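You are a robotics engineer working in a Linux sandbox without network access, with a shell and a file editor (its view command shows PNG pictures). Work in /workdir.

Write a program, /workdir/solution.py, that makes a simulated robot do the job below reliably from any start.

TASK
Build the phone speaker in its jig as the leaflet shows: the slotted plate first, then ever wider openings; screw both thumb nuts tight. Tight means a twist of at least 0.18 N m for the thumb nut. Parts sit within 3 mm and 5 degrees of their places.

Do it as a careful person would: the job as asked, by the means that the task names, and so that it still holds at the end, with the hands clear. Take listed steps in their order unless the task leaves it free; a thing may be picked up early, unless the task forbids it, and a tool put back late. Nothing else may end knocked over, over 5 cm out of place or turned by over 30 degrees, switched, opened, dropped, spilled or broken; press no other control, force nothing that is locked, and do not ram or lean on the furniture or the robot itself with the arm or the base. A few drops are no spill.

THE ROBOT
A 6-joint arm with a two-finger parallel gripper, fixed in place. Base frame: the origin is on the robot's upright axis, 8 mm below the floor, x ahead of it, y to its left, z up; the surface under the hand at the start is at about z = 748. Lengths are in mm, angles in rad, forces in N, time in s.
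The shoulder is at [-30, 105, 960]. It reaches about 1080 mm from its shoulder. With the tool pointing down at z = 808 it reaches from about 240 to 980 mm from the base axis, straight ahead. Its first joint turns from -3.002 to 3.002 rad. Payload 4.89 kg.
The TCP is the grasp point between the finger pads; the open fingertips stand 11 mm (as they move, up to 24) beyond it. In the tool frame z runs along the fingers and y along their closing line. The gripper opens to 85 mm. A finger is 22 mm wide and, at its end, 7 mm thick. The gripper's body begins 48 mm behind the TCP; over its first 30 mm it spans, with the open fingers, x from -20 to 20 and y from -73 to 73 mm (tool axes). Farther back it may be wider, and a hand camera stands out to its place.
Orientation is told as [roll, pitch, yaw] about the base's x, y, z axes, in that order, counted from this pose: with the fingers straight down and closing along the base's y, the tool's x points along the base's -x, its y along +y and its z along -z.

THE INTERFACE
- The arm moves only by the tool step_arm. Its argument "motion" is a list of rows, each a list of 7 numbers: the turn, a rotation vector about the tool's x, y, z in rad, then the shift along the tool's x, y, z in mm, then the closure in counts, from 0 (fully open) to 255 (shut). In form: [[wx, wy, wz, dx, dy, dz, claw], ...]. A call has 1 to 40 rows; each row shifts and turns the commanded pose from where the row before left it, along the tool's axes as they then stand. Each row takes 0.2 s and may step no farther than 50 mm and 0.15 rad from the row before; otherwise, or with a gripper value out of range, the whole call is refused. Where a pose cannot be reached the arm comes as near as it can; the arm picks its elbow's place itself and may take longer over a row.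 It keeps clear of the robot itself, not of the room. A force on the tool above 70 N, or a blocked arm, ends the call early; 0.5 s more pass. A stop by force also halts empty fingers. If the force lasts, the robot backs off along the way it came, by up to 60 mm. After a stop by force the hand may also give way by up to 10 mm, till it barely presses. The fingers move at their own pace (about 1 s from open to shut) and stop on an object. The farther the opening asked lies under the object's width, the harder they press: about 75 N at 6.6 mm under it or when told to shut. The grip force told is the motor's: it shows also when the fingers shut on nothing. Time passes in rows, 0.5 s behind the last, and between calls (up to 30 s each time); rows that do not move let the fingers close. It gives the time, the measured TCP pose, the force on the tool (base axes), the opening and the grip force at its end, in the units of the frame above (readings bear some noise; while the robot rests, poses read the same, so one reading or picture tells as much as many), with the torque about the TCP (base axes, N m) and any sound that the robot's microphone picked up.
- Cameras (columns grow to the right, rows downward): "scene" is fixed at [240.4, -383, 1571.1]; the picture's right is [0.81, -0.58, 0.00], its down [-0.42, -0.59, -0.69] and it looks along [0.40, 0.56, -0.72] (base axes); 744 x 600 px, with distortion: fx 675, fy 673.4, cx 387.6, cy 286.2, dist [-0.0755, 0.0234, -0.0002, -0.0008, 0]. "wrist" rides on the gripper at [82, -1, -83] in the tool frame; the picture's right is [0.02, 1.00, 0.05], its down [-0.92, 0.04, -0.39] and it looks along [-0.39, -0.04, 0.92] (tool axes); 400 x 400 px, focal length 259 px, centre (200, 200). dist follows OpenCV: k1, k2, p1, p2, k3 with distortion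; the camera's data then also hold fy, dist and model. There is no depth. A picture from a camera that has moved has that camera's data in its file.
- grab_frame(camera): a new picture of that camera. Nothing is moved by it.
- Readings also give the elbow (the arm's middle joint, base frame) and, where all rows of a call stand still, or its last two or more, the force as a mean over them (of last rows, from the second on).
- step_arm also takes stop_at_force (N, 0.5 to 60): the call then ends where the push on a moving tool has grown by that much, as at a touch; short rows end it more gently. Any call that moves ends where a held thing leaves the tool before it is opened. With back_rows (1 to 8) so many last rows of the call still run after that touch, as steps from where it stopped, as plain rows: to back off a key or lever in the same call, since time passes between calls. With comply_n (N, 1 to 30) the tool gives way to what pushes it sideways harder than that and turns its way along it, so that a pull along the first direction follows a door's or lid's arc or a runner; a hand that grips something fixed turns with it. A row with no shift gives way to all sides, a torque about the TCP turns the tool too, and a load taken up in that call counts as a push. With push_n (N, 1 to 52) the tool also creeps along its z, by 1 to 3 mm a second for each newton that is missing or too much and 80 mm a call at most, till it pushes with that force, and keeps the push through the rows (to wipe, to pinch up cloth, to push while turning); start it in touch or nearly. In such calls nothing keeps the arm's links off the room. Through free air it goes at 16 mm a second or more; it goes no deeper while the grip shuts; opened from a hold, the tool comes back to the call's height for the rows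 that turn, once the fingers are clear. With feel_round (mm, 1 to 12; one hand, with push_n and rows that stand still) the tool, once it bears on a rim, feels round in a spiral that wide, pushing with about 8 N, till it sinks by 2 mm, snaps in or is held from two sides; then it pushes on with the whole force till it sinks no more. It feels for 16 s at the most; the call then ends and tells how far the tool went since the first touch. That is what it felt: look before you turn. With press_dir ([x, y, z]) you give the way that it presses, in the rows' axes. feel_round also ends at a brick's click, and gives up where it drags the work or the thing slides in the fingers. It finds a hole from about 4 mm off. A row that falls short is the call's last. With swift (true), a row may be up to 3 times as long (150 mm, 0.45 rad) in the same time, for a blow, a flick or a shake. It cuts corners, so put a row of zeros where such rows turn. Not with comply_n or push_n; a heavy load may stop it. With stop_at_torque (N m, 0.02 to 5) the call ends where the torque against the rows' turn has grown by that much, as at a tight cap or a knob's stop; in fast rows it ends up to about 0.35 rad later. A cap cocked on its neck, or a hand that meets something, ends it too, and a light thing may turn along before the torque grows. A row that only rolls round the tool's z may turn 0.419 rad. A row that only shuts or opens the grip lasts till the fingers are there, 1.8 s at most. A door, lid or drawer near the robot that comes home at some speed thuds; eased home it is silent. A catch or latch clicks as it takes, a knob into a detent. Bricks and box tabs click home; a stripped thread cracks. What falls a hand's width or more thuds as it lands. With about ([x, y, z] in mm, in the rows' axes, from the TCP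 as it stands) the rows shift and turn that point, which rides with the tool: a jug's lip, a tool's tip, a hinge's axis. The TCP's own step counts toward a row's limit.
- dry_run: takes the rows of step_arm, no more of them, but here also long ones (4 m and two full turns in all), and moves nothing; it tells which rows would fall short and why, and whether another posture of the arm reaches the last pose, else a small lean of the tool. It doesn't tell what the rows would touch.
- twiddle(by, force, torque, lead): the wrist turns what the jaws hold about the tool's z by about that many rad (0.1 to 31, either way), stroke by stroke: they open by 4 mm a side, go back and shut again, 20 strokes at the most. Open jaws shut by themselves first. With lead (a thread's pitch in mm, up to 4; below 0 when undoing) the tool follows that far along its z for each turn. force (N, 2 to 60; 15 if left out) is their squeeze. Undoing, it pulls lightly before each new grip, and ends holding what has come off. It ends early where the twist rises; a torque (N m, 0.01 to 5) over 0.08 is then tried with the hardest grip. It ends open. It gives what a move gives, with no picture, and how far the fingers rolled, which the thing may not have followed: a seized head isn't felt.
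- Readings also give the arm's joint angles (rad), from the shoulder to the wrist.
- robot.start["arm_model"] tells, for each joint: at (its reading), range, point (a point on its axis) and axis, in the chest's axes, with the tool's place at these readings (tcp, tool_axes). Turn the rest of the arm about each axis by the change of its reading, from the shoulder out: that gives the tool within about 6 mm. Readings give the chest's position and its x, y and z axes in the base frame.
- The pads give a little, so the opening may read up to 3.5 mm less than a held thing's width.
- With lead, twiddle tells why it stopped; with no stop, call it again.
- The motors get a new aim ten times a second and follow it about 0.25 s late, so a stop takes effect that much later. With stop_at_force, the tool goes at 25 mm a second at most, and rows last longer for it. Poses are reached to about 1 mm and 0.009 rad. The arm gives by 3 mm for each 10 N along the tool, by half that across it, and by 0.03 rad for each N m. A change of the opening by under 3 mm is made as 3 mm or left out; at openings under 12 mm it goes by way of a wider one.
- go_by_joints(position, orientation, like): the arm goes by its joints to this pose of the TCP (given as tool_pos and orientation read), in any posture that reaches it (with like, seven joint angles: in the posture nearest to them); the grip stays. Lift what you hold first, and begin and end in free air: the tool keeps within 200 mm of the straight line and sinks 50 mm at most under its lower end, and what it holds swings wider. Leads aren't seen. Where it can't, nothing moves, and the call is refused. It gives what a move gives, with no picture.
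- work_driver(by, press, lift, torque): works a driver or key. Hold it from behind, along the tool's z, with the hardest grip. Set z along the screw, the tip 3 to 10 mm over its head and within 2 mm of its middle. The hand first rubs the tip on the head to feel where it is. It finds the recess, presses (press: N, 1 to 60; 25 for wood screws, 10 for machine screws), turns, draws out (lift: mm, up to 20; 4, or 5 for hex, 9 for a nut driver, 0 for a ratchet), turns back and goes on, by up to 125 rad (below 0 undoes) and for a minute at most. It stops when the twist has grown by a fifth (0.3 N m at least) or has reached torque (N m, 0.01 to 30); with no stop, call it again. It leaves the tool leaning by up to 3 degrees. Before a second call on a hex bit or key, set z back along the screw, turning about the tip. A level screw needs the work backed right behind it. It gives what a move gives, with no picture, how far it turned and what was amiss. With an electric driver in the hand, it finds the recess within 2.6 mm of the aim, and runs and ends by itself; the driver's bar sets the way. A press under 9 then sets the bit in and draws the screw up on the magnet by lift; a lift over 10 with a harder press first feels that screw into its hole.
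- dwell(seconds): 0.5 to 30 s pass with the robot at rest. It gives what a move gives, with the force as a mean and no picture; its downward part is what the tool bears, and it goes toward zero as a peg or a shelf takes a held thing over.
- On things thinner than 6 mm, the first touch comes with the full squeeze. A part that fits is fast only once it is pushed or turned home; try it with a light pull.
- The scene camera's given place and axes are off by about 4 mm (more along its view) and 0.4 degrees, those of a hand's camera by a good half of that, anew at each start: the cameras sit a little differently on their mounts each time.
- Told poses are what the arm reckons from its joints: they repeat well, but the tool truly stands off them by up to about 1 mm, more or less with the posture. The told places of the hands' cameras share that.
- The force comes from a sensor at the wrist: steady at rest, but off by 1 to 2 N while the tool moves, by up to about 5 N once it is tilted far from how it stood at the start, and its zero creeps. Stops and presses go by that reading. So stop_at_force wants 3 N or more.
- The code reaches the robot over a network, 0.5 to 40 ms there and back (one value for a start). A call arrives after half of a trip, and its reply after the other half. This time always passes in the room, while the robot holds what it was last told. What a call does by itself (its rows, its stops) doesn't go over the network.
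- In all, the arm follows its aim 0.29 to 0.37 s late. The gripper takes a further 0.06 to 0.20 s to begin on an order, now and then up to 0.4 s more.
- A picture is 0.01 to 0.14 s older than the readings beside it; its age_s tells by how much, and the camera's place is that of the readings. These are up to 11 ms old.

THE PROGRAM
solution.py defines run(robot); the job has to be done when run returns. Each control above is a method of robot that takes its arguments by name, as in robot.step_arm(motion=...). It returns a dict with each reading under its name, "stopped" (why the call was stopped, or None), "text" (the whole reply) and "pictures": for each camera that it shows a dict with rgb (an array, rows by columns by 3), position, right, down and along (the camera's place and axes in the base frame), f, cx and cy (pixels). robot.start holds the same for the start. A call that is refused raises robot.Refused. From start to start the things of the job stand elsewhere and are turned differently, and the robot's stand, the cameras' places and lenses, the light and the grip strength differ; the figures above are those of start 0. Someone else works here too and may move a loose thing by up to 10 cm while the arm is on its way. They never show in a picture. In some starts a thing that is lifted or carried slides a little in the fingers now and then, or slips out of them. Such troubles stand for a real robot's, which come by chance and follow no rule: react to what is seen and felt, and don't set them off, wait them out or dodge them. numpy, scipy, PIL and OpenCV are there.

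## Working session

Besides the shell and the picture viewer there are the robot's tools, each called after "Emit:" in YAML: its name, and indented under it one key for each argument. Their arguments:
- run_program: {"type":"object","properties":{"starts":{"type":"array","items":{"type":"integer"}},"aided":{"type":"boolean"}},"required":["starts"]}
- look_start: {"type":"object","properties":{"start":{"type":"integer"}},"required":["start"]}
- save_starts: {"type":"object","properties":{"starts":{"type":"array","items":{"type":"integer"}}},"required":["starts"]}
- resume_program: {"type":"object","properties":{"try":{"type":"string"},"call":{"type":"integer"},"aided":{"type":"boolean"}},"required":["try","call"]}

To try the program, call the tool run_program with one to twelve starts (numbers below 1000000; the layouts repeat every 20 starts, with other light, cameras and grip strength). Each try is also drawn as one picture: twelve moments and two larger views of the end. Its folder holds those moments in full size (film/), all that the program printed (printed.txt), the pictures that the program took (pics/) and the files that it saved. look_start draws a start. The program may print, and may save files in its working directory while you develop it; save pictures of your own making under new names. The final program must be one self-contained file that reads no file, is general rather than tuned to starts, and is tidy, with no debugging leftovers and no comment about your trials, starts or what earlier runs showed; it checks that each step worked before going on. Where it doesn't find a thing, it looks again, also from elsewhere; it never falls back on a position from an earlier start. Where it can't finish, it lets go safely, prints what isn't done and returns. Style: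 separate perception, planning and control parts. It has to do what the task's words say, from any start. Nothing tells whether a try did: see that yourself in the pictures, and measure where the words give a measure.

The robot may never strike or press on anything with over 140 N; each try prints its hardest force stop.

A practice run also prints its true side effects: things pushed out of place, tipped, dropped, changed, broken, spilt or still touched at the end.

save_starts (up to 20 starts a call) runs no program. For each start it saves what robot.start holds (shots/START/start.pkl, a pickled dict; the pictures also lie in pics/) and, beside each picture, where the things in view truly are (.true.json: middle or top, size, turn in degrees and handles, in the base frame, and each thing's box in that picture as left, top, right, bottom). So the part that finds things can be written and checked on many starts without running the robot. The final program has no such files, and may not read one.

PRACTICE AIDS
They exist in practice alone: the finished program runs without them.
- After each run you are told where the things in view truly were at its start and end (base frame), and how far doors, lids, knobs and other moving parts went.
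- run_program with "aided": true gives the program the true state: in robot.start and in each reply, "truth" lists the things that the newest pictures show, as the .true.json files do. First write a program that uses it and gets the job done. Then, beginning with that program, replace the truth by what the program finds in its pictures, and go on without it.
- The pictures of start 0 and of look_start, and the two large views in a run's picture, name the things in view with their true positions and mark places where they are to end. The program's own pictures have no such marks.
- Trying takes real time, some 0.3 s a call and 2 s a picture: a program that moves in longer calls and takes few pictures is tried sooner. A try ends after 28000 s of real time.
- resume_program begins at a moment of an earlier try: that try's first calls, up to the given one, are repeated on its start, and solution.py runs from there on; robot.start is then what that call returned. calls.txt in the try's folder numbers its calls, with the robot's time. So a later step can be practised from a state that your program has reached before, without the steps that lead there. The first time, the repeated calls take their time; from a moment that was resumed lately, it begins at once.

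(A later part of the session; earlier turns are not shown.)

View /workdir/dev/a.png

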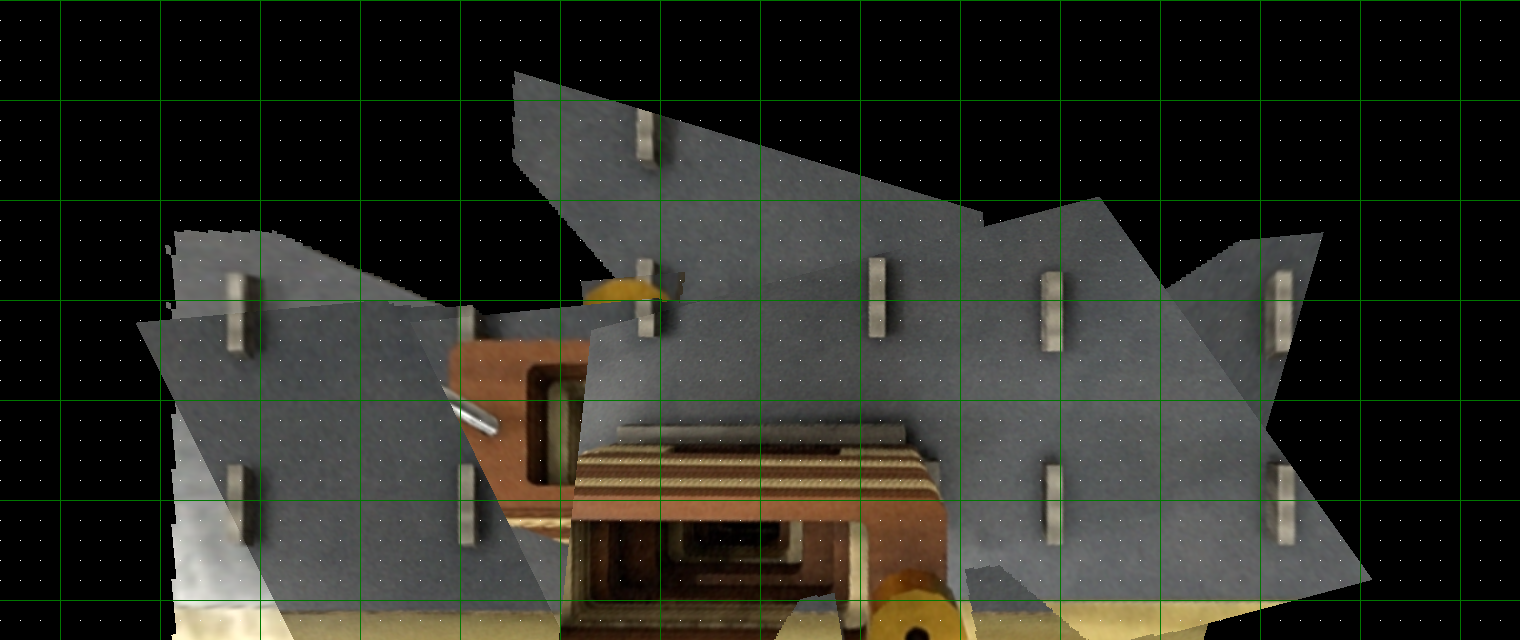

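```bash
cd /workdir; ls -la . src dev runs; wc -l src/* dev/*.py; cat src/a_head.py src/b_models.py
```

```text
.:
total 64
drwxr-xr-x  8 agent agent  4096 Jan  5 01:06 .
drwxr-xr-x 22 root  root   4096 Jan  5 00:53 ..
drwxr-xr-x  2 agent agent  4096 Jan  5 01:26 dev
drwxr-xr-x  2 agent agent  4096 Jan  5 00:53 pics
drwxr-xr-x 13 agent agent  4096 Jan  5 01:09 runs
drwxr-xr-x 22 agent agent  4096 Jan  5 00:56 shots
-rw-r--r--  1 agent agent 32343 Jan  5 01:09 solution.py
drwxr-xr-x  2 agent agent  4096 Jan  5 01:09 src
drwxr-xr-x  3 agent agent  4096 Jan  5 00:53 start0

dev:
total 17148
drwxr-xr-x 2 agent agent    4096 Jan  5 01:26 .
drwxr-xr-x 8 agent agent    4096 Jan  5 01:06 ..
-rw-r--r-- 1 agent agent  593260 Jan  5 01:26 a.png
-rw-r--r-- 1 agent agent     367 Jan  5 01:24 a.py
-rw-r--r-- 1 agent agent 1511212 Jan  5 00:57 b.png
-rw-r--r-- 1 agent agent    1765 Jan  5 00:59 base.py
-rw-r--r-- 1 agent agent  132258 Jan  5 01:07 cal0.pkl
-rw-r--r-- 1 agent agent  132258 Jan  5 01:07 cal1.pkl
-rw-r--r-- 1 agent agent  132258 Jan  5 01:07 cal13.pkl
-rw-r--r-- 1 agent agent  132258 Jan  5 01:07 cal15.pkl
-rw-r--r-- 1 agent agent  132258 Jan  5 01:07 cal18.pkl
-rw-r--r-- 1 agent agent  132258 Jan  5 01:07 cal3.pkl
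-rw-r--r-- 1 agent agent  132258 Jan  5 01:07 cal4.pkl
-rw-r--r-- 1 agent agent  132258 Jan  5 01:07 cal5.pkl
-rw-r--r-- 1 agent agent  389963 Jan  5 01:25 k0.png
-rw-r--r-- 1 agent agent  395606 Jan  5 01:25 k2.png
-rw-r--r-- 1 agent agent  424446 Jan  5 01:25 k7.png
-rw-r--r-- 1 agent agent    1219 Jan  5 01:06 lib.py
-rw-r--r-- 1 agent agent 2680877 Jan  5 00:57 m0.png
-rw-r--r-- 1 agent agent 2596450 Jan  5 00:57 m1.png
-rw-r--r-- 1 agent agent 2593197 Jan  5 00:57 m2.png
-rw-r--r-- 1 agent agent 2606796 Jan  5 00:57 m3.png
-rw-r--r-- 1 agent agent 2608020 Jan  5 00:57 m4.png
-rw-r--r-- 1 agent agent    1044 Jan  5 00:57 mont.py
-rw-r--r-- 1 agent agent     403 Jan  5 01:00 show.py
-rw-r--r-- 1 agent agent     610 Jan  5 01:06 t1.py
-rw-r--r-- 1 agent agent    2163 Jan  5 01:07 t2.py
-rw-r--r-- 1 agent agent    1272 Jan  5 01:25 t3.py
-rw-r--r-- 1 agent agent    1702 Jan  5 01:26 t4.py
-rw-r--r-- 1 agent agent    1793 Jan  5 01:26 t5.py
-rw-r--r-- 1 agent agent    1879 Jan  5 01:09 wrap.py
-rw-r--r-- 1 agent agent    5327 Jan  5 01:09 x1.py

runs:
total 52
drwxr-xr-x 13 agent agent 4096 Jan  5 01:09 .
drwxr-xr-x  8 agent agent 4096 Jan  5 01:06 ..
drwxr-xr-x  3 agent agent 4096 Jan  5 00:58 002_start7
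drwxr-xr-x  4 agent agent 4096 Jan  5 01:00 003_start7
drwxr-xr-x  4 agent agent 4096 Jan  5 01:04 004_start0
drwxr-xr-x  4 agent agent 4096 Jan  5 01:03 004_start1
drwxr-xr-x  4 agent agent 4096 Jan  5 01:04 004_start13
drwxr-xr-x  4 agent agent 4096 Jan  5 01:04 004_start15
drwxr-xr-x  4 agent agent 4096 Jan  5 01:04 004_start18
drwxr-xr-x  4 agent agent 4096 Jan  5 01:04 004_start3
drwxr-xr-x  4 agent agent 4096 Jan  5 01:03 004_start4
drwxr-xr-x  4 agent agent 4096 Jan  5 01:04 004_start5
drwxr-xr-x  4 agent agent 4096 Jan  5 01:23 005_start7

src:
total 44
drwxr-xr-x 2 agent agent  4096 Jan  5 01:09 .
drwxr-xr-x 8 agent agent  4096 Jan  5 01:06 ..
-rw-r--r-- 1 agent agent  2376 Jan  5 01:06 a_head.py
-rw-r--r-- 1 agent agent  4720 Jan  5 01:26 b_models.py
-rw-r--r-- 1 agent agent 13574 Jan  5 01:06 c_percept.py
-rw-r--r-- 1 agent agent  1785 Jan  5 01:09 d_plan.py
-rw-r--r-- 1 agent agent  2678 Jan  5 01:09 e_arm.py
   82 src/a_head.py
  111 src/b_models.py
  242 src/c_percept.py
   35 src/d_plan.py
   73 src/e_arm.py
    4 dev/a.py
   36 dev/base.py
   18 dev/lib.py
   18 dev/mont.py
    7 dev/show.py
   11 dev/t1.py
   35 dev/t2.py
   16 dev/t3.py
   26 dev/t4.py
   30 dev/t5.py
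   36 dev/wrap.py
   83 dev/x1.py
  863 total
"""Builds the phone speaker in its jig: slotted plate, seven horn plates, two thumb nuts.

Lengths are in mm, angles in rad and forces in N. The file has four parts:
models (the kit and the gripper), perception, planning and control.
"""
from dataclasses import dataclass, field, replace

import cv2
import numpy as np
from scipy import fft, ndimage
from scipy.optimize import linear_sum_assignment
from scipy.spatial.transform import Rotation

# ======================================================================================
# Models
# ======================================================================================

UP = np.array([0.0, 0.0, 1.0])
FINGERS_DOWN = np.diag([-1.0, 1.0, -1.0])


def rotation(vector):
    return Rotation.from_rotvec(np.asarray(vector, float)).as_matrix()


def rotation_vector(matrix):
    return Rotation.from_matrix(matrix).as_rotvec()


def unit(vectors):
    return vectors / np.maximum(np.linalg.norm(vectors, axis=-1, keepdims=True), 1e-9)


def wrap(angle, period=2 * np.pi):
    return (angle + period / 2) % period - period / 2


@dataclass(frozen=True)
class Pose:
    """A frame: its axes as the columns of R and its origin p."""
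    R: np.ndarray = field(default_factory=lambda: np.eye(3))
    p: np.ndarray = field(default_factory=lambda: np.zeros(3))

    @staticmethod
    def level(p, yaw):
        return Pose(rotation(yaw * UP), np.array(p, float))

    def __matmul__(self, other):
        return Pose(self.R @ other.R, self.R @ other.p + self.p)

    def inverse(self):
        return Pose(self.R.T, -self.R.T @ self.p)

    def apply(self, points):
        return np.asarray(points, float) @ self.R.T + self.p

    def local(self, points):
        return (np.asarray(points, float) - self.p) @ self.R

    def shifted(self, x=0.0, y=0.0, z=0.0):
        """Moved along its own axes."""
        return Pose(self.R, self.apply([x, y, z]))

    def raised(self, height):
        return Pose(self.R, self.p + height * UP)

    def at_height(self, z):
        return self.raised(z - self.p[2])

    def turned(self, angle):
        """Turned about its own z."""
        return Pose(self.R @ rotation(angle * UP), self.p)

    @property
    def yaw(self):
        return float(np.arctan2(self.R[1, 0], self.R[0, 0]))

    @property
    def tilt(self):
        return float(np.arccos(min(1.0, abs(self.R[2, 2]))))


# The kit's drawing. Each kit is larger or smaller by one factor, which is measured.
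PLATE_LENGTH, PLATE_WIDTH, CORNER_RADIUS = 160.0, 55.9, 6.4
STUD_OFFSET, STUD_RADIUS, STUD_HEIGHT, HOLE_RADIUS = 66.9, 3.0, 82.0, 3.25
NUT_RADIUS, NUT_HEIGHT, NUT_BORE_RADIUS = 12.8, 14.0, 3.3
NOTCH = [(40.9, 28.0), (40.9, 0.0), (17.7, 0.0), (17.7, -11.9)]
RISER_HEIGHT = 7.0


def polygon_edge(corners, spacing=2.5):
    """Rows of (x, y, nx, ny) along a line that has the material on its left."""
    rows = []
    for start, end in zip(np.array(corners[:-1], float), np.array(corners[1:], float)):
        length = np.linalg.norm(end - start)
        along = (end - start) / length
        for distance in np.linspace(1.5, length - 1.5, max(2, round(length / spacing))):
            rows.append([*(start + distance * along), along[1], -along[0]])
    return np.array(rows)


def arc_edge(centre, radius, angles):
    normals = np.stack([np.cos(angles), np.sin(angles)], axis=1)
    return np.hstack([np.array(centre) + radius * normals, normals])


def circle_edge(centre, radius, count):
    return arc_edge(centre, radius, np.arange(count) * 2 * np.pi / count)


def rounded_edge(length, width, radius):
    a, b = length / 2, width / 2
    half = np.vstack([
        polygon_edge([(a, radius - b), (a, b - radius)]),
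        arc_edge((a - radius, b - radius), radius, np.radians([25, 65])),
        polygon_edge([(a - radius, b), (radius - a, b)]),
        arc_edge((radius - a, b - radius), radius, np.radians([115, 155]))])
    return np.vstack([half, -half])


def hollow(edge):
    return edge * [1, 1, -1, -1]


class Shape:
    """The top face of a part, centred on the origin: its outer edge, opening and holes."""
    OUTER, OPENING, HOLES = range(3)

    def __init__(self, name, thickness, face, outer, opening=(), holes=()):
        edges = [np.reshape(edge, (-1, 4)) for edge in (outer, opening, holes)]
        rows = np.vstack(edges)
        self.name, self.thickness = name, thickness
        self.points = np.pad(rows[:, :2], ((0, 0), (0, 1)))
        self.normals = np.pad(rows[:, 2:], ((0, 0), (0, 1)))
        self.section = np.repeat(np.arange(3), [len(edge) for edge in edges])
        self.face = np.pad(np.array(face, float), ((0, 0), (0, 1)))


def kit_shapes():
    outer = rounded_edge(PLATE_LENGTH, PLATE_WIDTH, CORNER_RADIUS)
    holes = hollow(np.vstack([circle_edge((x, 0), HOLE_RADIUS, 12) for x in (-STUD_OFFSET, STUD_OFFSET)]))
    face = [(x, y) for x in (-74, -67, -60, 60, 67, 74) for y in (-20, -15, -10, 10, 15, 20)]
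    notch = polygon_edge(NOTCH + [(-x, y) for x, y in reversed(NOTCH)])
    cut_away = (abs(outer[:, 0]) < NOTCH[0][0] + 1) & (outer[:, 1] > 0)
    plates = [Shape("slotted plate", 12.0, face, outer[~cut_away], notch, holes)]
    for rank in range(7):
        opening = hollow(rounded_edge(31.0 + 12.93 * rank, 14.7 + 4.22 * rank, 3.0))
        plates.append(Shape(f"horn plate {rank + 1}", 9.0, face, outer, opening, holes))
    back = Shape("speaker back", 12.0, face, outer)
    nut = Shape("thumb nut", NUT_HEIGHT, circle_edge((0, 0), 8.0, 12)[:, :2], circle_edge((0, 0), NUT_RADIUS, 40),
                holes=hollow(circle_edge((0, 0), NUT_BORE_RADIUS, 20)))
    return back, plates, Shape("plate", 9.0, face, outer, holes=holes), nut


BACK, PLATES, BLANK, NUT = kit_shapes()
SLOTTED = PLATES[0]


@dataclass(frozen=True)
class Part:
    """A shape at a pose (that of its top face); support is the share of its edges that were seen there."""
    shape: Shape
    pose: Pose
    scale: float
    support: float = 0.0

    def place(self, points):
        return self.pose.apply(self.scale * np.asarray(points, float))

    @property
    def thickness(self):
        return self.scale * self.shape.thickness


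# The gripper, in the tool frame.
FULL_OPENING, FINGER_WIDTH, FINGER_THICKNESS = 85.0, 22.0, 7.0


def fingertip_reach(opening):
    """How far the fingertips stand beyond the TCP: they swing forward on their links as they close."""
    return np.sqrt(57.0 ** 2 - (opening / 2 - 5.0) ** 2) - 32.0


def gripper_blocks(opening):
    """Corner points of convex blocks that enclose the fingers, their links and the gripper's body."""
    inner, tip = opening / 2, fingertip_reach(opening)
    finger = [(x, y, z) for x in (-12, 12)
              for y, z in ((inner, tip + 1), (inner + 9, tip + 1), (inner, tip - 42), (inner + 20, tip - 42))]
    links = [(x, y, z) for x in (-18, 18) for y, z in ((inner + 2, tip - 38), (inner + 28, tip - 38), (8, -66), (75, -66))]
    body = [(x, y, z) for x in (-20, 20) for y in (-45, 45) for z in (-51, -66)]
    return [np.array(block) * [1, side, 1] for block in (finger, links) for side in (-1, 1)] + [np.array(body)]
```

```bash
cd /workdir; cat src/c_percept.py
```

```text
# ======================================================================================
# Perception
# ======================================================================================

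class View:
    """A picture with its camera. For the wrist camera, the pixels that show the gripper are masked."""

    def __init__(self, picture, tool=None, opening=FULL_OPENING, correction=Pose()):
        axes = np.stack([picture[name] for name in ("right", "down", "along")], axis=1)
        self.told = Pose(rotation(rotation_vector(axes)), np.array(picture["position"], float))
        self.camera = self.told @ correction
        self.tool = tool
        self.focal = np.array([picture["f"], picture.get("fy") or picture["f"]])
        self.centre = np.array([picture["cx"], picture["cy"]]) - 0.5
        self.distortion = picture.get("dist")
        self.image = cv2.GaussianBlur(np.asarray(picture["rgb"], np.float32), (0, 0), 0.6)
        self.clear = np.zeros(self.image.shape[:2], np.uint8)
        self.clear[2:-2, 2:-2] = 1
        if tool is not None:
            for block in gripper_blocks(opening):
                corners = self.project(tool.apply(block)).round().astype(np.int32)
                cv2.fillConvexPoly(self.clear, cv2.convexHull(corners), 0)

    def project(self, points):
        local = self.camera.local(points)
        xy = np.clip(local[..., :2] / np.maximum(local[..., 2:], 1e-3), -5, 5)
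        if self.distortion is not None:
            k1, k2, p1, p2, k3 = self.distortion
            x, y = xy[..., 0], xy[..., 1]
            r2 = x * x + y * y
            radial = 1 + r2 * (k1 + r2 * (k2 + r2 * k3))
            bent = np.stack([x * radial + 2 * p1 * x * y + p2 * (r2 + 2 * x * x),
                             y * radial + p1 * (r2 + 2 * y * y) + 2 * p2 * x * y], axis=-1)
            xy = np.where(r2[..., None] < 1.0, bent, xy)
        return xy * self.focal + self.centre

    def rays(self, pixels):
        xy = (np.asarray(pixels, float) - self.centre) / self.focal
        return unit(np.concatenate([xy, np.ones_like(xy[..., :1])], axis=-1)) @ self.camera.R.T

    def shows(self, pixels):
        index = np.clip(pixels.round().astype(int), 0, np.array(self.clear.shape[::-1]) - 1)
        return self.clear[index[..., 1], index[..., 0]] > 0

    def colours(self, pixels):
        grid = np.asarray(pixels, np.float32).reshape(-1, pixels.shape[-2], 2)
        values = cv2.remap(self.image, grid, None, cv2.INTER_CUBIC, borderMode=cv2.BORDER_REPLICATE)
        return np.maximum(values, 0).reshape(*pixels.shape[:-1], 3)


def colour_distance(colours, reference):
    """Difference of colours in which hue counts for more than shade."""
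    ratio = np.log((colours + 8.0) / (reference + 8.0))
    shade = ratio.mean(axis=-1)
    return np.hypot(shade, 2.0 * np.linalg.norm(ratio - shade[..., None], axis=-1))


class EdgeMap:
    """The edges of a view, laid onto a level plane, for finding parts whose place is unknown."""
    CELL = 1.5

    def __init__(self, view, centre, radius):
        steps = np.arange(-radius, radius, self.CELL)
        self.origin = np.array(centre, float) - [radius, radius, 0]
        x, y = np.meshgrid(centre[0] + steps, centre[1] + steps)
        pixels = view.project(np.stack([x, y, np.full_like(x, centre[2])], axis=-1))
        self.seen = ndimage.binary_erosion(view.shows(pixels), iterations=2)
        self.image = view.colours(pixels)
        smooth = cv2.GaussianBlur(np.log(self.image + 20.0), (0, 0), 0.7)
        gradient = (cv2.Sobel(smooth, cv2.CV_32F, 1, 0) + 1j * cv2.Sobel(smooth, cv2.CV_32F, 0, 1)) / 8
        doubled = (gradient ** 2).sum(axis=-1)
        self.field = (doubled / (abs(doubled) + 0.08 ** 2) * self.seen).astype(np.complex64)

    def outlines(self, shape, scale, count, yaws=np.radians(np.arange(0, 180, 2.0))):
        """The poses at which the shape's outer edge and holes fit best, with their scores."""
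        keep = shape.section != Shape.OPENING
        points = (shape.points[keep, 0] + 1j * shape.points[keep, 1]) * scale / self.CELL
        normals = shape.normals[keep, 0] + 1j * shape.normals[keep, 1]
        size = [fft.next_fast_len(n + int(abs(points).max())) for n in self.field.shape]
        spectrum = fft.fft2(self.field, size)
        best, best_yaw = np.full(size, -1.0, np.float32), np.zeros(size, np.float32)
        for yaw in yaws:
            turn = np.exp(1j * yaw)
            cells = np.round(points * turn)
            template = np.zeros(size, np.complex64)
            np.add.at(template, (cells.imag.astype(int), cells.real.astype(int)), (normals * turn) ** 2)
            score = fft.ifft2(spectrum * fft.fft2(template).conj()).real / len(points)
            best_yaw[score > best] = yaw
            best = np.maximum(best, score)
        best = best[:self.field.shape[0], :self.field.shape[1]]
        rows, columns = np.nonzero((best == ndimage.maximum_filter(best, 15)) & (best > 0.2))
        order = np.argsort(-best[rows, columns])[:count]
        return [(Pose.level(self.origin + self.CELL * np.array([column, row, 0]), best_yaw[row, column]),
                 float(best[row, column])) for row, column in zip(rows[order], columns[order])]


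@dataclass
class EdgeMatch:
    """For the edge points of a part that a view shows: where the picture has them, and how clearly."""
    index: np.ndarray
    pixels: np.ndarray
    normals: np.ndarray
    offset: np.ndarray
    weight: np.ndarray


def match_edges(view, part, reach):
    """Looks across each edge, up to `reach` mm either way, for the place where the face's colour ends."""
    points = part.place(part.shape.points)
    outward = part.shape.normals @ part.pose.R.T
    pixels = view.project(points)
    index = np.nonzero(view.shows(pixels))[0]
    face = view.project(part.place(part.shape.face))
    face = face[view.shows(face)]
    if len(index) < 12 or len(face) < 4:
        return None
    points, outward, pixels = points[index], outward[index], pixels[index]
    tangents = unit(view.project(points + 0.2 * np.cross(part.pose.R[:, 2], outward)) - pixels)
    normals = tangents[:, ::-1] * [1, -1]
    normals *= np.sign(((view.project(points + 0.2 * outward) - pixels) * normals).sum(axis=1))[:, None]

    sight = view.camera.p - points
    spread = np.clip(reach * view.focal[0] / np.linalg.norm(sight, axis=1), 1.5, 30.0)
    steps = np.arange(-2 * np.ceil(spread.max()) - 6, 2 * np.ceil(spread.max()) + 7) / 2
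    profile = view.colours(pixels[:, None] + steps[None, :, None] * normals[:, None])
    colour = np.median(view.colours(face), axis=0)
    slope = np.linalg.norm(np.roll(profile, -1, 1) - np.roll(profile, 1, 1), axis=-1) / (np.linalg.norm(colour) + 20)
    likeness = 1 / (1 + (colour_distance(np.roll(profile, 4, 1), colour) / 0.35) ** 2)
    clarity = slope ** 2 / (slope ** 2 + 0.08 ** 2) * likeness
    distance = abs(steps) / spread[:, None]
    peaks = (slope >= np.roll(slope, 1, 1)) & (slope > np.roll(slope, -1, 1)) & (distance <= 1)
    score = clarity * peaks * (1 - 0.4 * distance ** 2)
    rows, best = np.arange(len(index)), np.clip(score.argmax(axis=1), 2, len(steps) - 3)
    before, top, after = (slope[rows, best + k] for k in (-2, 0, 2))
    offset = steps[best] + np.clip(0.5 * (after - before) / np.maximum(2 * top - before - after, 1e-6), -0.5, 0.5)
    weight = np.where(score[rows, best] > 0, clarity[rows, best], 0.0)
    return EdgeMatch(index, pixels + offset[:, None] * normals, normals, offset, weight)


def edge_equations(view, part, match, tolerance):
    """Residuals in pixels, robust weights, and the derivatives by the part's pose, its scale and the camera's pose."""
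    points = part.place(part.shape.points[match.index])
    local = view.camera.local(points)
    residual = ((view.project(points) - match.pixels) * match.normals).sum(axis=1)
    across = match.normals * view.focal / local[:, 2:]
    by_local = np.column_stack([across, -(across * local[:, :2]).sum(axis=1) / local[:, 2]])
    by_point = by_local @ view.camera.R.T
    arm = points - part.pose.p
    by_pose = np.hstack([by_point, np.cross(arm, by_point)])
    by_scale = (by_point * arm).sum(axis=1) / part.scale
    by_camera = -np.hstack([by_local, np.cross(local, by_local)])
    outward = part.shape.normals[match.index] @ part.pose.R.T
    wall_in_view = (outward * (view.camera.p - points)).sum(axis=1) > 0
    soft = np.maximum(0.35, tolerance * view.focal[0] / local[:, 2])
    weight = match.weight * np.where(wall_in_view, 0.5, 1.0) / (1 + (residual / soft) ** 2) ** 2
    return residual, weight, by_pose, by_scale, by_camera


def nudged(pose, step):
    return Pose(rotation(step[3:6]) @ pose.R, pose.p + step[:3])


def edge_support(views, part):
    """The share of the part's edges in view that the pictures bear out, with each kind of edge counting alike."""
    found, shown = np.zeros(3), np.zeros(3)
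    for view in views:
        match = match_edges(view, part, 0.8)
        if match is not None:
            limit = max(0.9, 0.55 * view.focal[0] / np.linalg.norm(view.camera.p - part.pose.p))
            section = part.shape.section[match.index]
            found += np.bincount(section, (abs(match.offset) < limit) & (match.weight > 0.15), 3)
            shown += np.bincount(section, minlength=3)
    needed = 0.5 * np.bincount(part.shape.section, minlength=3)
    return float(np.average(found / np.maximum(np.maximum(shown, needed), 1), weights=(needed > 0) * [2, 2, 1]))


def fit_part(views, part, reaches=(6.0, 4.0, 2.0, 1.0, 0.8), stiffness=(0.0, 0.0, 0.0, 20.0, 20.0, 0.0)):
    """Pulls the part onto the edges in the views; `stiffness` holds it to its first pose, axis by axis."""
    start, prior = part.pose, np.diag(np.array(stiffness) + [1e-3, 1e-3, 1e-3, 1.0, 1.0, 1.0])
    for reach in reaches:
        matches = [(view, match_edges(view, part, reach)) for view in views]
        for tolerance in (reach, reach / 2, reach / 3, reach / 4):
            drift = np.concatenate([part.pose.p - start.p, rotation_vector(part.pose.R @ start.R.T)])
            normal, pull = prior.copy(), prior @ drift
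            for view, match in matches:
                if match is not None:
                    residual, weight, by_pose, _, _ = edge_equations(view, part, match, tolerance)
                    normal += (by_pose.T * weight) @ by_pose
                    pull += (by_pose.T * weight) @ residual
            part = replace(part, pose=nudged(part.pose, -np.linalg.solve(normal, pull)))
    return replace(part, support=edge_support(views, part))


def calibrate(views, parts, correction):
    """Fits all parts to all wrist views at once, along with the kit's scale and the camera's seat on its bracket.

    The unknowns are, in this order: the camera's correction, the scale, a widening of all faces by blur,
    each part's pose, and for each view how far the arm truly stood off its told place.
    """
    first_view = 8 + 6 * len(parts)
    sigma = np.concatenate([[2.5] * 3, [0.006] * 3, [1.0, 0.3], ([100.0] * 3 + [1.0] * 3) * len(parts),
                            [0.25] * (3 * len(views))])
    prior = (0.6 / sigma) ** 2
    blur, stand_off = 0.0, np.zeros((len(views), 3))
    for reach in (5.0, 3.0, 2.0, 1.0, 0.8):
        matches = [(v, k, match_edges(view, part, reach)) for v, view in enumerate(views)
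                   for k, part in enumerate(parts) if unit(view.camera.p - part.pose.p)[2] > 0.6]
        for tolerance in (reach, reach / 2, reach / 4):
            state = np.concatenate([correction.p, rotation_vector(correction.R), [0.0, blur],
                                    np.zeros(6 * len(parts)), stand_off.ravel()])
            normal, pull = np.diag(prior), prior * state
            for v, k, match in matches:
                if match is None:
                    continue
                widened = replace(match, pixels=match.pixels - blur * match.normals)
                residual, weight, by_pose, by_scale, by_camera = edge_equations(views[v], parts[k], widened, tolerance)
                rows = np.column_stack([by_camera, by_scale, np.ones(len(weight)), by_pose, -by_pose[:, :3]])
                at = np.r_[0:8, 8 + 6 * k:14 + 6 * k, first_view + 3 * v:first_view + 3 * v + 3]
                normal[np.ix_(at, at)] += (rows.T * weight) @ rows
                pull[at] += (rows.T * weight) @ residual
            step = -np.linalg.solve(normal, pull)
            correction = correction @ Pose(rotation(step[3:6]), step[:3])
            blur += step[7]
            stand_off += step[first_view:].reshape(-1, 3)
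            parts = [replace(part, pose=nudged(part.pose, step[8 + 6 * k:]), scale=part.scale + step[6])
                     for k, part in enumerate(parts)]
            for view, shift in zip(views, stand_off):
                view.camera = Pose(p=shift.copy()) @ view.told @ correction
    calibrate.dbg = (blur, stand_off, np.sqrt(np.diag(np.linalg.inv(normal)))[:8] * 0.6)
    return correction, [replace(part, support=edge_support(views, part)) for part in parts]


def identify_plate(views, pose, scale, shapes):
    """Of the given shapes, the one that fits best at about this pose."""
    outline = fit_part(views, Part(BLANK, pose, scale), (6.0, 4.0, 2.0, 1.0))
    guesses = [Part(shape, outline.pose, scale) for shape in shapes]
    if SLOTTED in shapes:
        guesses.append(Part(SLOTTED, outline.pose.turned(np.pi), scale))
    guesses.sort(key=lambda guess: -edge_support(views, guess))
    return max((fit_part(views, guess, (2.0, 1.0, 0.8)) for guess in guesses[:2]), key=lambda part: part.support)
```

```bash
cd /workdir; cat src/d_plan.py src/e_arm.py dev/wrap.py dev/lib.py dev/show.py
```

```text
# ======================================================================================
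# Planning
# ======================================================================================

def tool_pose(position, yaw, lean=0.0):
    """The tool pointing down; a lean above zero turns the wrist camera toward the vertical."""
    return Pose(rotation(yaw * UP) @ FINGERS_DOWN @ rotation([0, lean, 0]), np.array(position, float))


def arm_heading(position):
    """About the angle of the arm's first joint when the tool is at this position."""
    x, y = position[0] - 60.0, position[1]
    return np.arctan2(y, x) - np.arcsin(min(1.0, 135.0 / np.hypot(x, y)))


def wrist_turn(pose):
    """About how far the arm's last joint stands from the middle of its range at this tool pose."""
    return wrap(pose.yaw + np.pi - arm_heading(pose.p))


def interpolate(start, end, step, turn=0.13):
    """Poses along the straight line to `end`, turning the way that keeps the last joint within its range."""
    sweep = wrist_turn(end) - wrist_turn(start) + wrap(arm_heading(end.p) - arm_heading(start.p))
    lean = rotation_vector(start.R.T @ rotation(-sweep * UP) @ end.R)
    count = int(np.ceil(max(1, np.linalg.norm(end.p - start.p) / step, (abs(sweep) + np.linalg.norm(lean)) / turn)))
    return [Pose(rotation(share * sweep * UP) @ start.R @ rotation(share * lean), start.p + share * (end.p - start.p))
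            for share in np.arange(1, count + 1) / count]


def viewpoint(mount, target, distance, yaw, lean=0.15):
    """The tool pose from which the wrist camera has the target in the middle of its unobstructed field."""
    camera = tool_pose(np.zeros(3), yaw, lean) @ mount
    return tool_pose(target - camera.apply(distance * unit(np.array([0.0, -0.25, 1.0]))), yaw, lean)


# ======================================================================================
# Control
# ======================================================================================

class StepFailed(Exception):
    """A step did not work; the hand is left in a state from which the step can be tried again."""


class Arm:
    """Moves the tool to poses in the base frame and keeps the newest readings."""

    def __init__(self, robot):
        self.robot = robot
        self.reading = robot.start
        self.aim = self.pose
        self.claw = self.counts(self.opening)
        self.correction = Pose()
        self.mount = self.pose.inverse() @ self.look().told

    @property
    def pose(self):
        turn = Rotation.from_euler("xyz", self.reading["orientation"]).as_matrix()
        return Pose(turn @ FINGERS_DOWN, np.array(self.reading["tool_pos"], float))

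    @property
    def force(self):
        return np.array(self.reading["force"], float)

    @property
    def opening(self):
        return float(self.reading["grip_width"])

    @staticmethod
    def counts(opening):
        return int(np.clip(round(255 * (1 - opening / FULL_OPENING)), 0, 255))

    def look(self):
        picture = self.robot.grab_frame(camera="wrist")["pictures"]["wrist"]
        return View(picture, self.pose, self.opening, self.correction)

    def look_from_scene(self):
        return View(self.robot.grab_frame(camera="scene")["pictures"]["scene"])

    def move(self, *waypoints, step=35.0, **options):
        """Goes through the waypoints; returns False if the arm was stopped on the way."""
        poses = [self.aim]
        for waypoint in waypoints:
            poses += interpolate(poses[-1], waypoint, step)
        changes = [before.inverse() @ after for before, after in zip(poses, poses[1:])]
        rows = [[*rotation_vector(change.R).tolist(), *change.p.tolist(), self.claw] for change in changes]
        for first in range(0, len(rows), 40):
            self.reading = self.robot.step_arm(motion=rows[first:first + 40], **options)
            if self.reading["stopped"]:
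                self.aim = self.pose
                return False
        self.aim = poses[-1]
        return True

    def set_opening(self, opening):
        self.claw = self.counts(opening)
        self.move(self.aim)

    def rest(self):
        """Stands still for a moment and returns the mean force on the tool."""
        self.move(self.aim, self.aim, self.aim)
        return self.force

    def twiddle(self, **options):
        self.reading = self.robot.twiddle(**options)
        self.aim, self.claw = self.pose, self.counts(self.opening)
        return self.reading




# ---- development recorder ----
import pickle as _pickle, time as _time, traceback as _tb
np.set_printoptions(precision=2, suppress=True, linewidth=200)
_LOG = []
def log(*a): _LOG.append(' '.join(str(x) for x in a))
def fp(p): return f"{p.p} rv{np.degrees(rotation_vector(rotation(-p.yaw*UP)@p.R@(np.eye(3) if p.R[2,2]>0 else np.diag([1,-1,-1.]))))[:2]} yaw {np.degrees(p.yaw):.2f}"
class _Rec:
    def __init__(s, robot):
        s._r = robot; s.start = robot.start; s.Refused = robot.Refused; s.shots = []; s.last = robot.start; s.n = 0
    def __getattr__(s, name):
        f = getattr(s._r, name)
        def call(**kw):
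            r = f(**kw); s.n += 1
            if name == 'grab_frame':
                s.shots.append((s.n, r['pictures'][kw['camera']], {k: v for k, v in s.last.items() if k != 'pictures'}, r.get('truth')))
                log(f"  #{s.n} shot {len(s.shots)-1} {kw['camera']}")
            elif name != 'dry_run':
                s.last = r
                std = ('t:', 'tool_pos', 'orientation', 'force:', 'torque:', 'grip_', 'joint', 'elbow', 'chest', 'truth')
                extra = ' | '.join(l for l in r['text'].splitlines() if not l.startswith(std))
                o = {k: (round(v, 2) if isinstance(v, float) else v) for k, v in kw.items() if k != 'motion'}
                log(f"  #{s.n} t{r['t']} {name[:4]}{len(kw.get('motion', []))} {o or ''} p{r['tool_pos']} o{r['orientation']} F{r['force']} T{r['torque']} w{r['grip_width']} g{r['grip_force']} {extra}".replace(', ', ','))
            return r
        return call
_run = run
def run(robot):
    rec = _Rec(robot); t0 = _time.time()
    try:
        _run(rec)
    except BaseException:
        log(_tb.format_exc()); raise
    finally:
        log('real', _time.time() - t0)
        open('log.txt', 'w').write('\n'.join(_LOG) + '\n'); _pickle.dump(rec.shots, open('shots.pkl', 'wb'))
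import glob,pickle,json,time,sys
for f in sorted(glob.glob('/workdir/src/*.py')): exec(compile(open(f).read(),f,'exec'))
np.set_printoptions(precision=2,suppress=True,linewidth=170)
def toolpose(r): return Pose(Rotation.from_euler('xyz',r['orientation']).as_matrix()@FINGERS_DOWN,np.array(r['tool_pos'],float))
def load(run):
    S=pickle.load(open(f'/workdir/runs/{run}/shots.pkl','rb'))
    return S,[View(s[1],toolpose(s[2]) if s[1]['rgb'].shape[0]==400 else None,s[2]['grip_width']) for s in S]
def draw(view,parts,k=2,gain=1.3,mask=True):
    im=cv2.resize(np.clip(view.image[:,:,::-1]*gain,0,255).astype('uint8'),None,fx=k,fy=k,interpolation=cv2.INTER_CUBIC)
    if mask:
        cs,_=cv2.findContours(cv2.resize(view.clear,None,fx=k,fy=k,interpolation=0),cv2.RETR_LIST,cv2.CHAIN_APPROX_SIMPLE); cv2.drawContours(im,cs,-1,(255,0,0),1)
    for p in parts:
        for u in (view.project(p.place(p.shape.points))+.5)*k-.5: cv2.circle(im,(int(round(u[0])),int(round(u[1]))),1 if k>1.5 else 0,(0,255,0),-1)
    return im
def sheet(ims,n,name='a'):
    ims=list(ims)
    while len(ims)%n: ims.append(ims[0]*0)
    cv2.imwrite(f'/workdir/dev/{name}.png',np.vstack([np.hstack(ims[i:i+n]) for i in range(0,len(ims),n)]))
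import pickle,cv2,numpy as np,sys
S=pickle.load(open(sys.argv[1]+'/shots.pkl','rb'))
idx=[int(x) for x in sys.argv[2].split(',')]
sc=float(sys.argv[3]); n=int(sys.argv[4])
ims=[cv2.resize(S[i][1]['rgb'][:,:,::-1],None,fx=sc,fy=sc,interpolation=cv2.INTER_CUBIC) for i in idx]
while len(ims)%n: ims.append(ims[0]*0)
cv2.imwrite('dev/a.png',np.vstack([np.hstack(ims[i:i+n]) for i in range(0,len(ims),n)]))
```

```bash
cd /workdir; cat dev/x1.py; cat dev/t1.py; cat dev/t2.py
```

```text
def run(robot):
    arm=Arm(robot)
    T=robot.start['truth']
    b=[t for t in T if t['name']=='speaker back'][0]
    pl=[t for t in T if 'plate' in t['name']]
    parts=[Part(sh,Pose.level(np.array(t['centre'])+[0,0,t['size'][2]/2],np.radians(t['yaw'])),1.0) for sh,t in zip(PLATES,pl)]
    jig=Pose.level([*b['centre'][:2],b['foot_top_z'][0]+12],np.radians(b['yaw']))
    parts.append(Part(BACK,jig,1.0))
    h=jig.yaw+np.pi/2; views=[]
    for u in (-220,0,220):
        arm.move(viewpoint(arm.mount,jig.apply([u,70,0]),320,h)); views.append(arm.look())
    for p,y,l in (([0,110,140],0,.3),([0,-70,120],0,-.3),([0,0,125],-np.pi/2,0),([0,0,125],0,0),([0,0,125],np.pi/2,0)):
        arm.move(tool_pose(jig.apply(p),h+y,l)); arm.rest(); views.append(arm.look())
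    arm.correction,parts=calibrate(views,parts,Pose())
    s=parts[0].scale
    log('corr',arm.correction.p,'scale',s*156,'jig',fp(parts[-1].pose))
    back=fit_part([arm.look()],replace(parts[-1],pose=Pose.level(parts[-1].pose.p,parts[-1].pose.yaw)),stiffness=(0,0,0,1e9,1e9,0))
    log('back',fp(back.pose),back.support)
    jig=back.pose
    for w in (14,25,54,66):
        arm.set_opening(w)
        q=tool_pose(jig.apply([325,150,0]),h+np.pi/2)
        arm.move(q.raised(125),q.raised(25)); arm.move(q.raised(-5),step=1,stop_at_force=4); F=arm.rest()
        log('touch',w,arm.opening,arm.pose.p[2],F,'tip z',arm.pose.p[2]-fingertip_reach(arm.opening))
        if w==14:
            for i in range(3): arm.move(arm.aim.raised(-1))
        arm.move(q.raised(125))
    FLIP=Pose(np.diag([1.,-1,-1]))
    def settle(target):
        for i in range(3):
            e=target.p-arm.pose.p; w=rotation_vector(target.R@arm.pose.R.T)
            log('   settle',e,w*1000)
            if np.abs(e).max()<0.55 and np.abs(w).max()<0.005: break
            arm.move(nudged(arm.aim,0.6*np.r_[e,w]))
    top=jig.p[2]
    for k,part in enumerate(parts[:8]):
        pose=part.pose
        if k and np.cos(pose.yaw-jig.yaw)<0: part=replace(part,pose=pose.turned(np.pi))
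        width,y=((27.3-11.6)*s,-(27.3+11.6)/2*s) if k==0 else (PLATE_WIDTH*s,0)
        G=lambda part: part.pose.shifted(0,y,fingertip_reach(width)-part.thickness+2.0)@FLIP
        arm.claw=arm.counts(width+12)
        arm.move(arm.aim.at_height(jig.p[2]+135),G(part).at_height(jig.p[2]+135),G(part).raised(30))
        part=fit_part([arm.look()],part); log('PLATE',k,fp(part.pose),part.support)
        arm.move(G(part),step=5,stop_at_force=8); settle(G(part))
        arm.set_opening(width-5)
        log('expected in hand',fp(arm.pose.inverse()@part.pose))
        inh=arm.pose.inverse()@part.pose
        goal=jig.raised(STUD_HEIGHT*s+part.thickness+6)
        arm.move(arm.aim.raised(10),arm.aim.at_height(jig.p[2]+135),(goal@inh.inverse()).at_height(jig.p[2]+135),goal@inh.inverse())
        held=fit_part([arm.look()],replace(part,pose=arm.pose@inh)); inh=arm.pose.inverse()@held.pose
        log('in hand',fp(inh),held.support)
        arm.move(goal@inh.inverse()); settle(goal@inh.inverse()); arm.rest()
        log('plate vs jig',fp(jig.inverse()@arm.pose@inh))
        ok=arm.move(arm.aim.raised(-18),step=1,stop_at_force=12); arm.rest()
        log('entered',ok,fp(jig.inverse()@arm.pose@inh)); arm.look()
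        if not ok:
            arm.move(arm.aim,arm.aim,push_n=10,feel_round=3); log('felt',fp(jig.inverse()@arm.pose@inh)); arm.look()
        dz=top+part.thickness-(arm.pose@inh).p[2]
        ok=arm.move(arm.aim.raised(dz-5),step=3,stop_at_force=10); arm.rest()
        log('down',ok,fp(jig.inverse()@arm.pose@inh),'exp',top+part.thickness-jig.p[2])
        arm.set_opening(width+12)
        arm.move(arm.aim.at_height(jig.p[2]+125))
        top+=part.thickness
        q=fit_part([arm.look()],replace(part,pose=jig.at_height(top))); log('SEATED',fp(jig.inverse()@q.pose),q.support)
    for t,side in zip([t for t in T if 'nut' in t['name']],(-1,1)):
        nut=Part(NUT,Pose.level(np.array(t['centre'])+[0,0,7],h),s)
        G=lambda nut: tool_pose(nut.pose.p+UP*(fingertip_reach(25)-7),h)
        arm.claw=arm.counts(40)
        arm.move(arm.aim.at_height(jig.p[2]+135),G(nut).at_height(jig.p[2]+135),G(nut).raised(20).shifted(x=-60)); v1=arm.look()
        arm.move(G(nut).raised(15)); nut=fit_part([v1,arm.look()],nut,stiffness=(0,0,0,1e9,1e9,1e9)); log('NUT',fp(nut.pose),nut.support)
        arm.move(G(nut),step=5,stop_at_force=8); settle(G(nut)); arm.set_opening(20)
        inh=arm.pose.inverse()@nut.pose; log('expected in hand',fp(inh))
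        tip=jig.apply([side*STUD_OFFSET*s,0,STUD_HEIGHT*s]); goal=Pose.level(tip+UP*(nut.thickness+5),h)
        arm.move(arm.aim.at_height(jig.p[2]+135),(goal@inh.inverse()).at_height(jig.p[2]+135),goal@inh.inverse())
        held=fit_part([arm.look()],replace(nut,pose=arm.pose@inh),stiffness=(0,0,0,1e9,1e9,1e9)); inh=arm.pose.inverse()@held.pose
        log('in hand',fp(inh),held.support)
        arm.move(goal@inh.inverse()); settle(goal@inh.inverse()); arm.rest()
        ok=arm.move(arm.aim.raised(-15),step=1,stop_at_force=5); arm.rest()
        log('nut on',ok,fp(jig.inverse()@arm.pose@inh)); arm.look()
        for i in range(3):
            r=arm.twiddle(by=31,lead=1.0,torque=0.25); log(r['stopped'],[k for k in r]); arm.look()
        arm.claw=arm.counts(45)
        arm.move(arm.aim.at_height(jig.p[2]+135)); arm.look()
from lib import *
for s in range(20):
    d=pickle.load(open(f'../shots/{s}/start.pkl','rb')); T=json.load(open(f'../shots/{s}/pics/000_scene.true.json'))['things']
    t0=time.time()
    v=View(d['pictures']['scene']); m=EdgeMap(v,[600,0,770],750) 
    out=[]
    for pose,sc in m.outlines(BLANK,1.0,13):
        dd=[np.linalg.norm(np.array(t['centre'][:2])-pose.p[:2]) for t in T]; i=np.argmin(dd)
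        p=identify_plate([v],pose,1.0,PLATES+[BACK])
        out.append(f"{i if dd[i]<25 else 'x'}/{(PLATES+[BACK]).index(p.shape)}:{sc:.2f},{p.support:.2f}")
    print(s,round(time.time()-t0,1),' '.join(out))
from lib import *
res={}
for s in (0,1,3,4,5,13,15,18):
    S,V=load(f'004_start{s}')
    T=S[0][3]
    parts=[]
    pl=[t for t in T if 'plate' in t['name']]
    for sh,t in zip(PLATES,pl): parts.append(Part(sh,Pose.level(np.array(t['centre'])+[0,0,t['size'][2]/2],np.radians(t['yaw'])),t['size'][0]/156))
    b=[t for t in T if 'back' in t['name']][0]
    parts.append(Part(BACK,Pose.level([*b['centre'][:2],b['foot_top_z'][0]+12],np.radians(b['yaw'])),parts[0].scale))
    t0=time.time()
    corr,P=calibrate(V[:10],parts,Pose())
    blur,so,sd=calibrate.dbg
    print(s,round(time.time()-t0,1),'corr',corr.p,np.degrees(rotation_vector(corr.R)),'L',round(P[0].scale*156,2),pl[0]['size'][0],'blur',round(blur,2),'so',so.std(0),'sd',sd[:3])
    d=np.array([p.pose.p-q.pose.p for p,q in zip(P,parts)])
    print('   dpos',d[:8].mean(0),d[:8].std(0),'back',d[8],'tilt',np.degrees([p.pose.tilt for p in P]).round(1),'sup',np.array([p.support for p in P]))
    pickle.dump((corr,P),open(f'cal{s}.pkl','wb'))
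    for i in range(10,len(V)):
        v=V[i]; v.camera=v.told@corr
        p=min(P,key=lambda p:np.linalg.norm(p.pose.p[:2]-v.tool.p[:2])); q=fit_part([v],p)
        print('      hover',p.shape.name,q.pose.p-p.pose.p,np.degrees(rotation_vector(q.pose.R@p.pose.R.T)),round(q.support,2))
    for v in V[:10]:
        for p in P:
            m=match_edges(v,p,0.8)
            if m is None: continue
            r,w,bp,_,_=edge_equations(v,p,m,0.5)
            g=(bp[:,:3]*(p.shape.normals[m.index]@p.pose.R.T)).sum(1)
            a=res.setdefault(p.shape.name,np.zeros((2,len(p.shape.points))))
            a[0,m.index]+=-(r+blur)*g*w; a[1,m.index]+=g*g*w
for sh in PLATES+[BACK]:
    a=res[sh.name]; f=lambda k: round(a[0,k].sum()/max(a[1,k].sum(),1e-9),2)
    nx=abs(sh.normals[:,0])>.99; ny=abs(sh.normals[:,1])>.99; o=sh.section==0; i=sh.section==1; h=sh.section==2
    out=sh.normals[:,0]*np.sign(sh.points[:,0])
    print(sh.name,'outer x',f(o&nx),'y',f(o&ny),'c',f(o&~nx&~ny),'open x',f(i&nx),'y',f(i&ny),'c',f(i&~nx&~ny),'hole',f(h),f(h&(out>.8)),f(h&(out<-.8)))
sh=SLOTTED;a=res[sh.name];print(np.c_[sh.points[:,:2],a[0]/a[1]][sh.section==1][::4].T)
```

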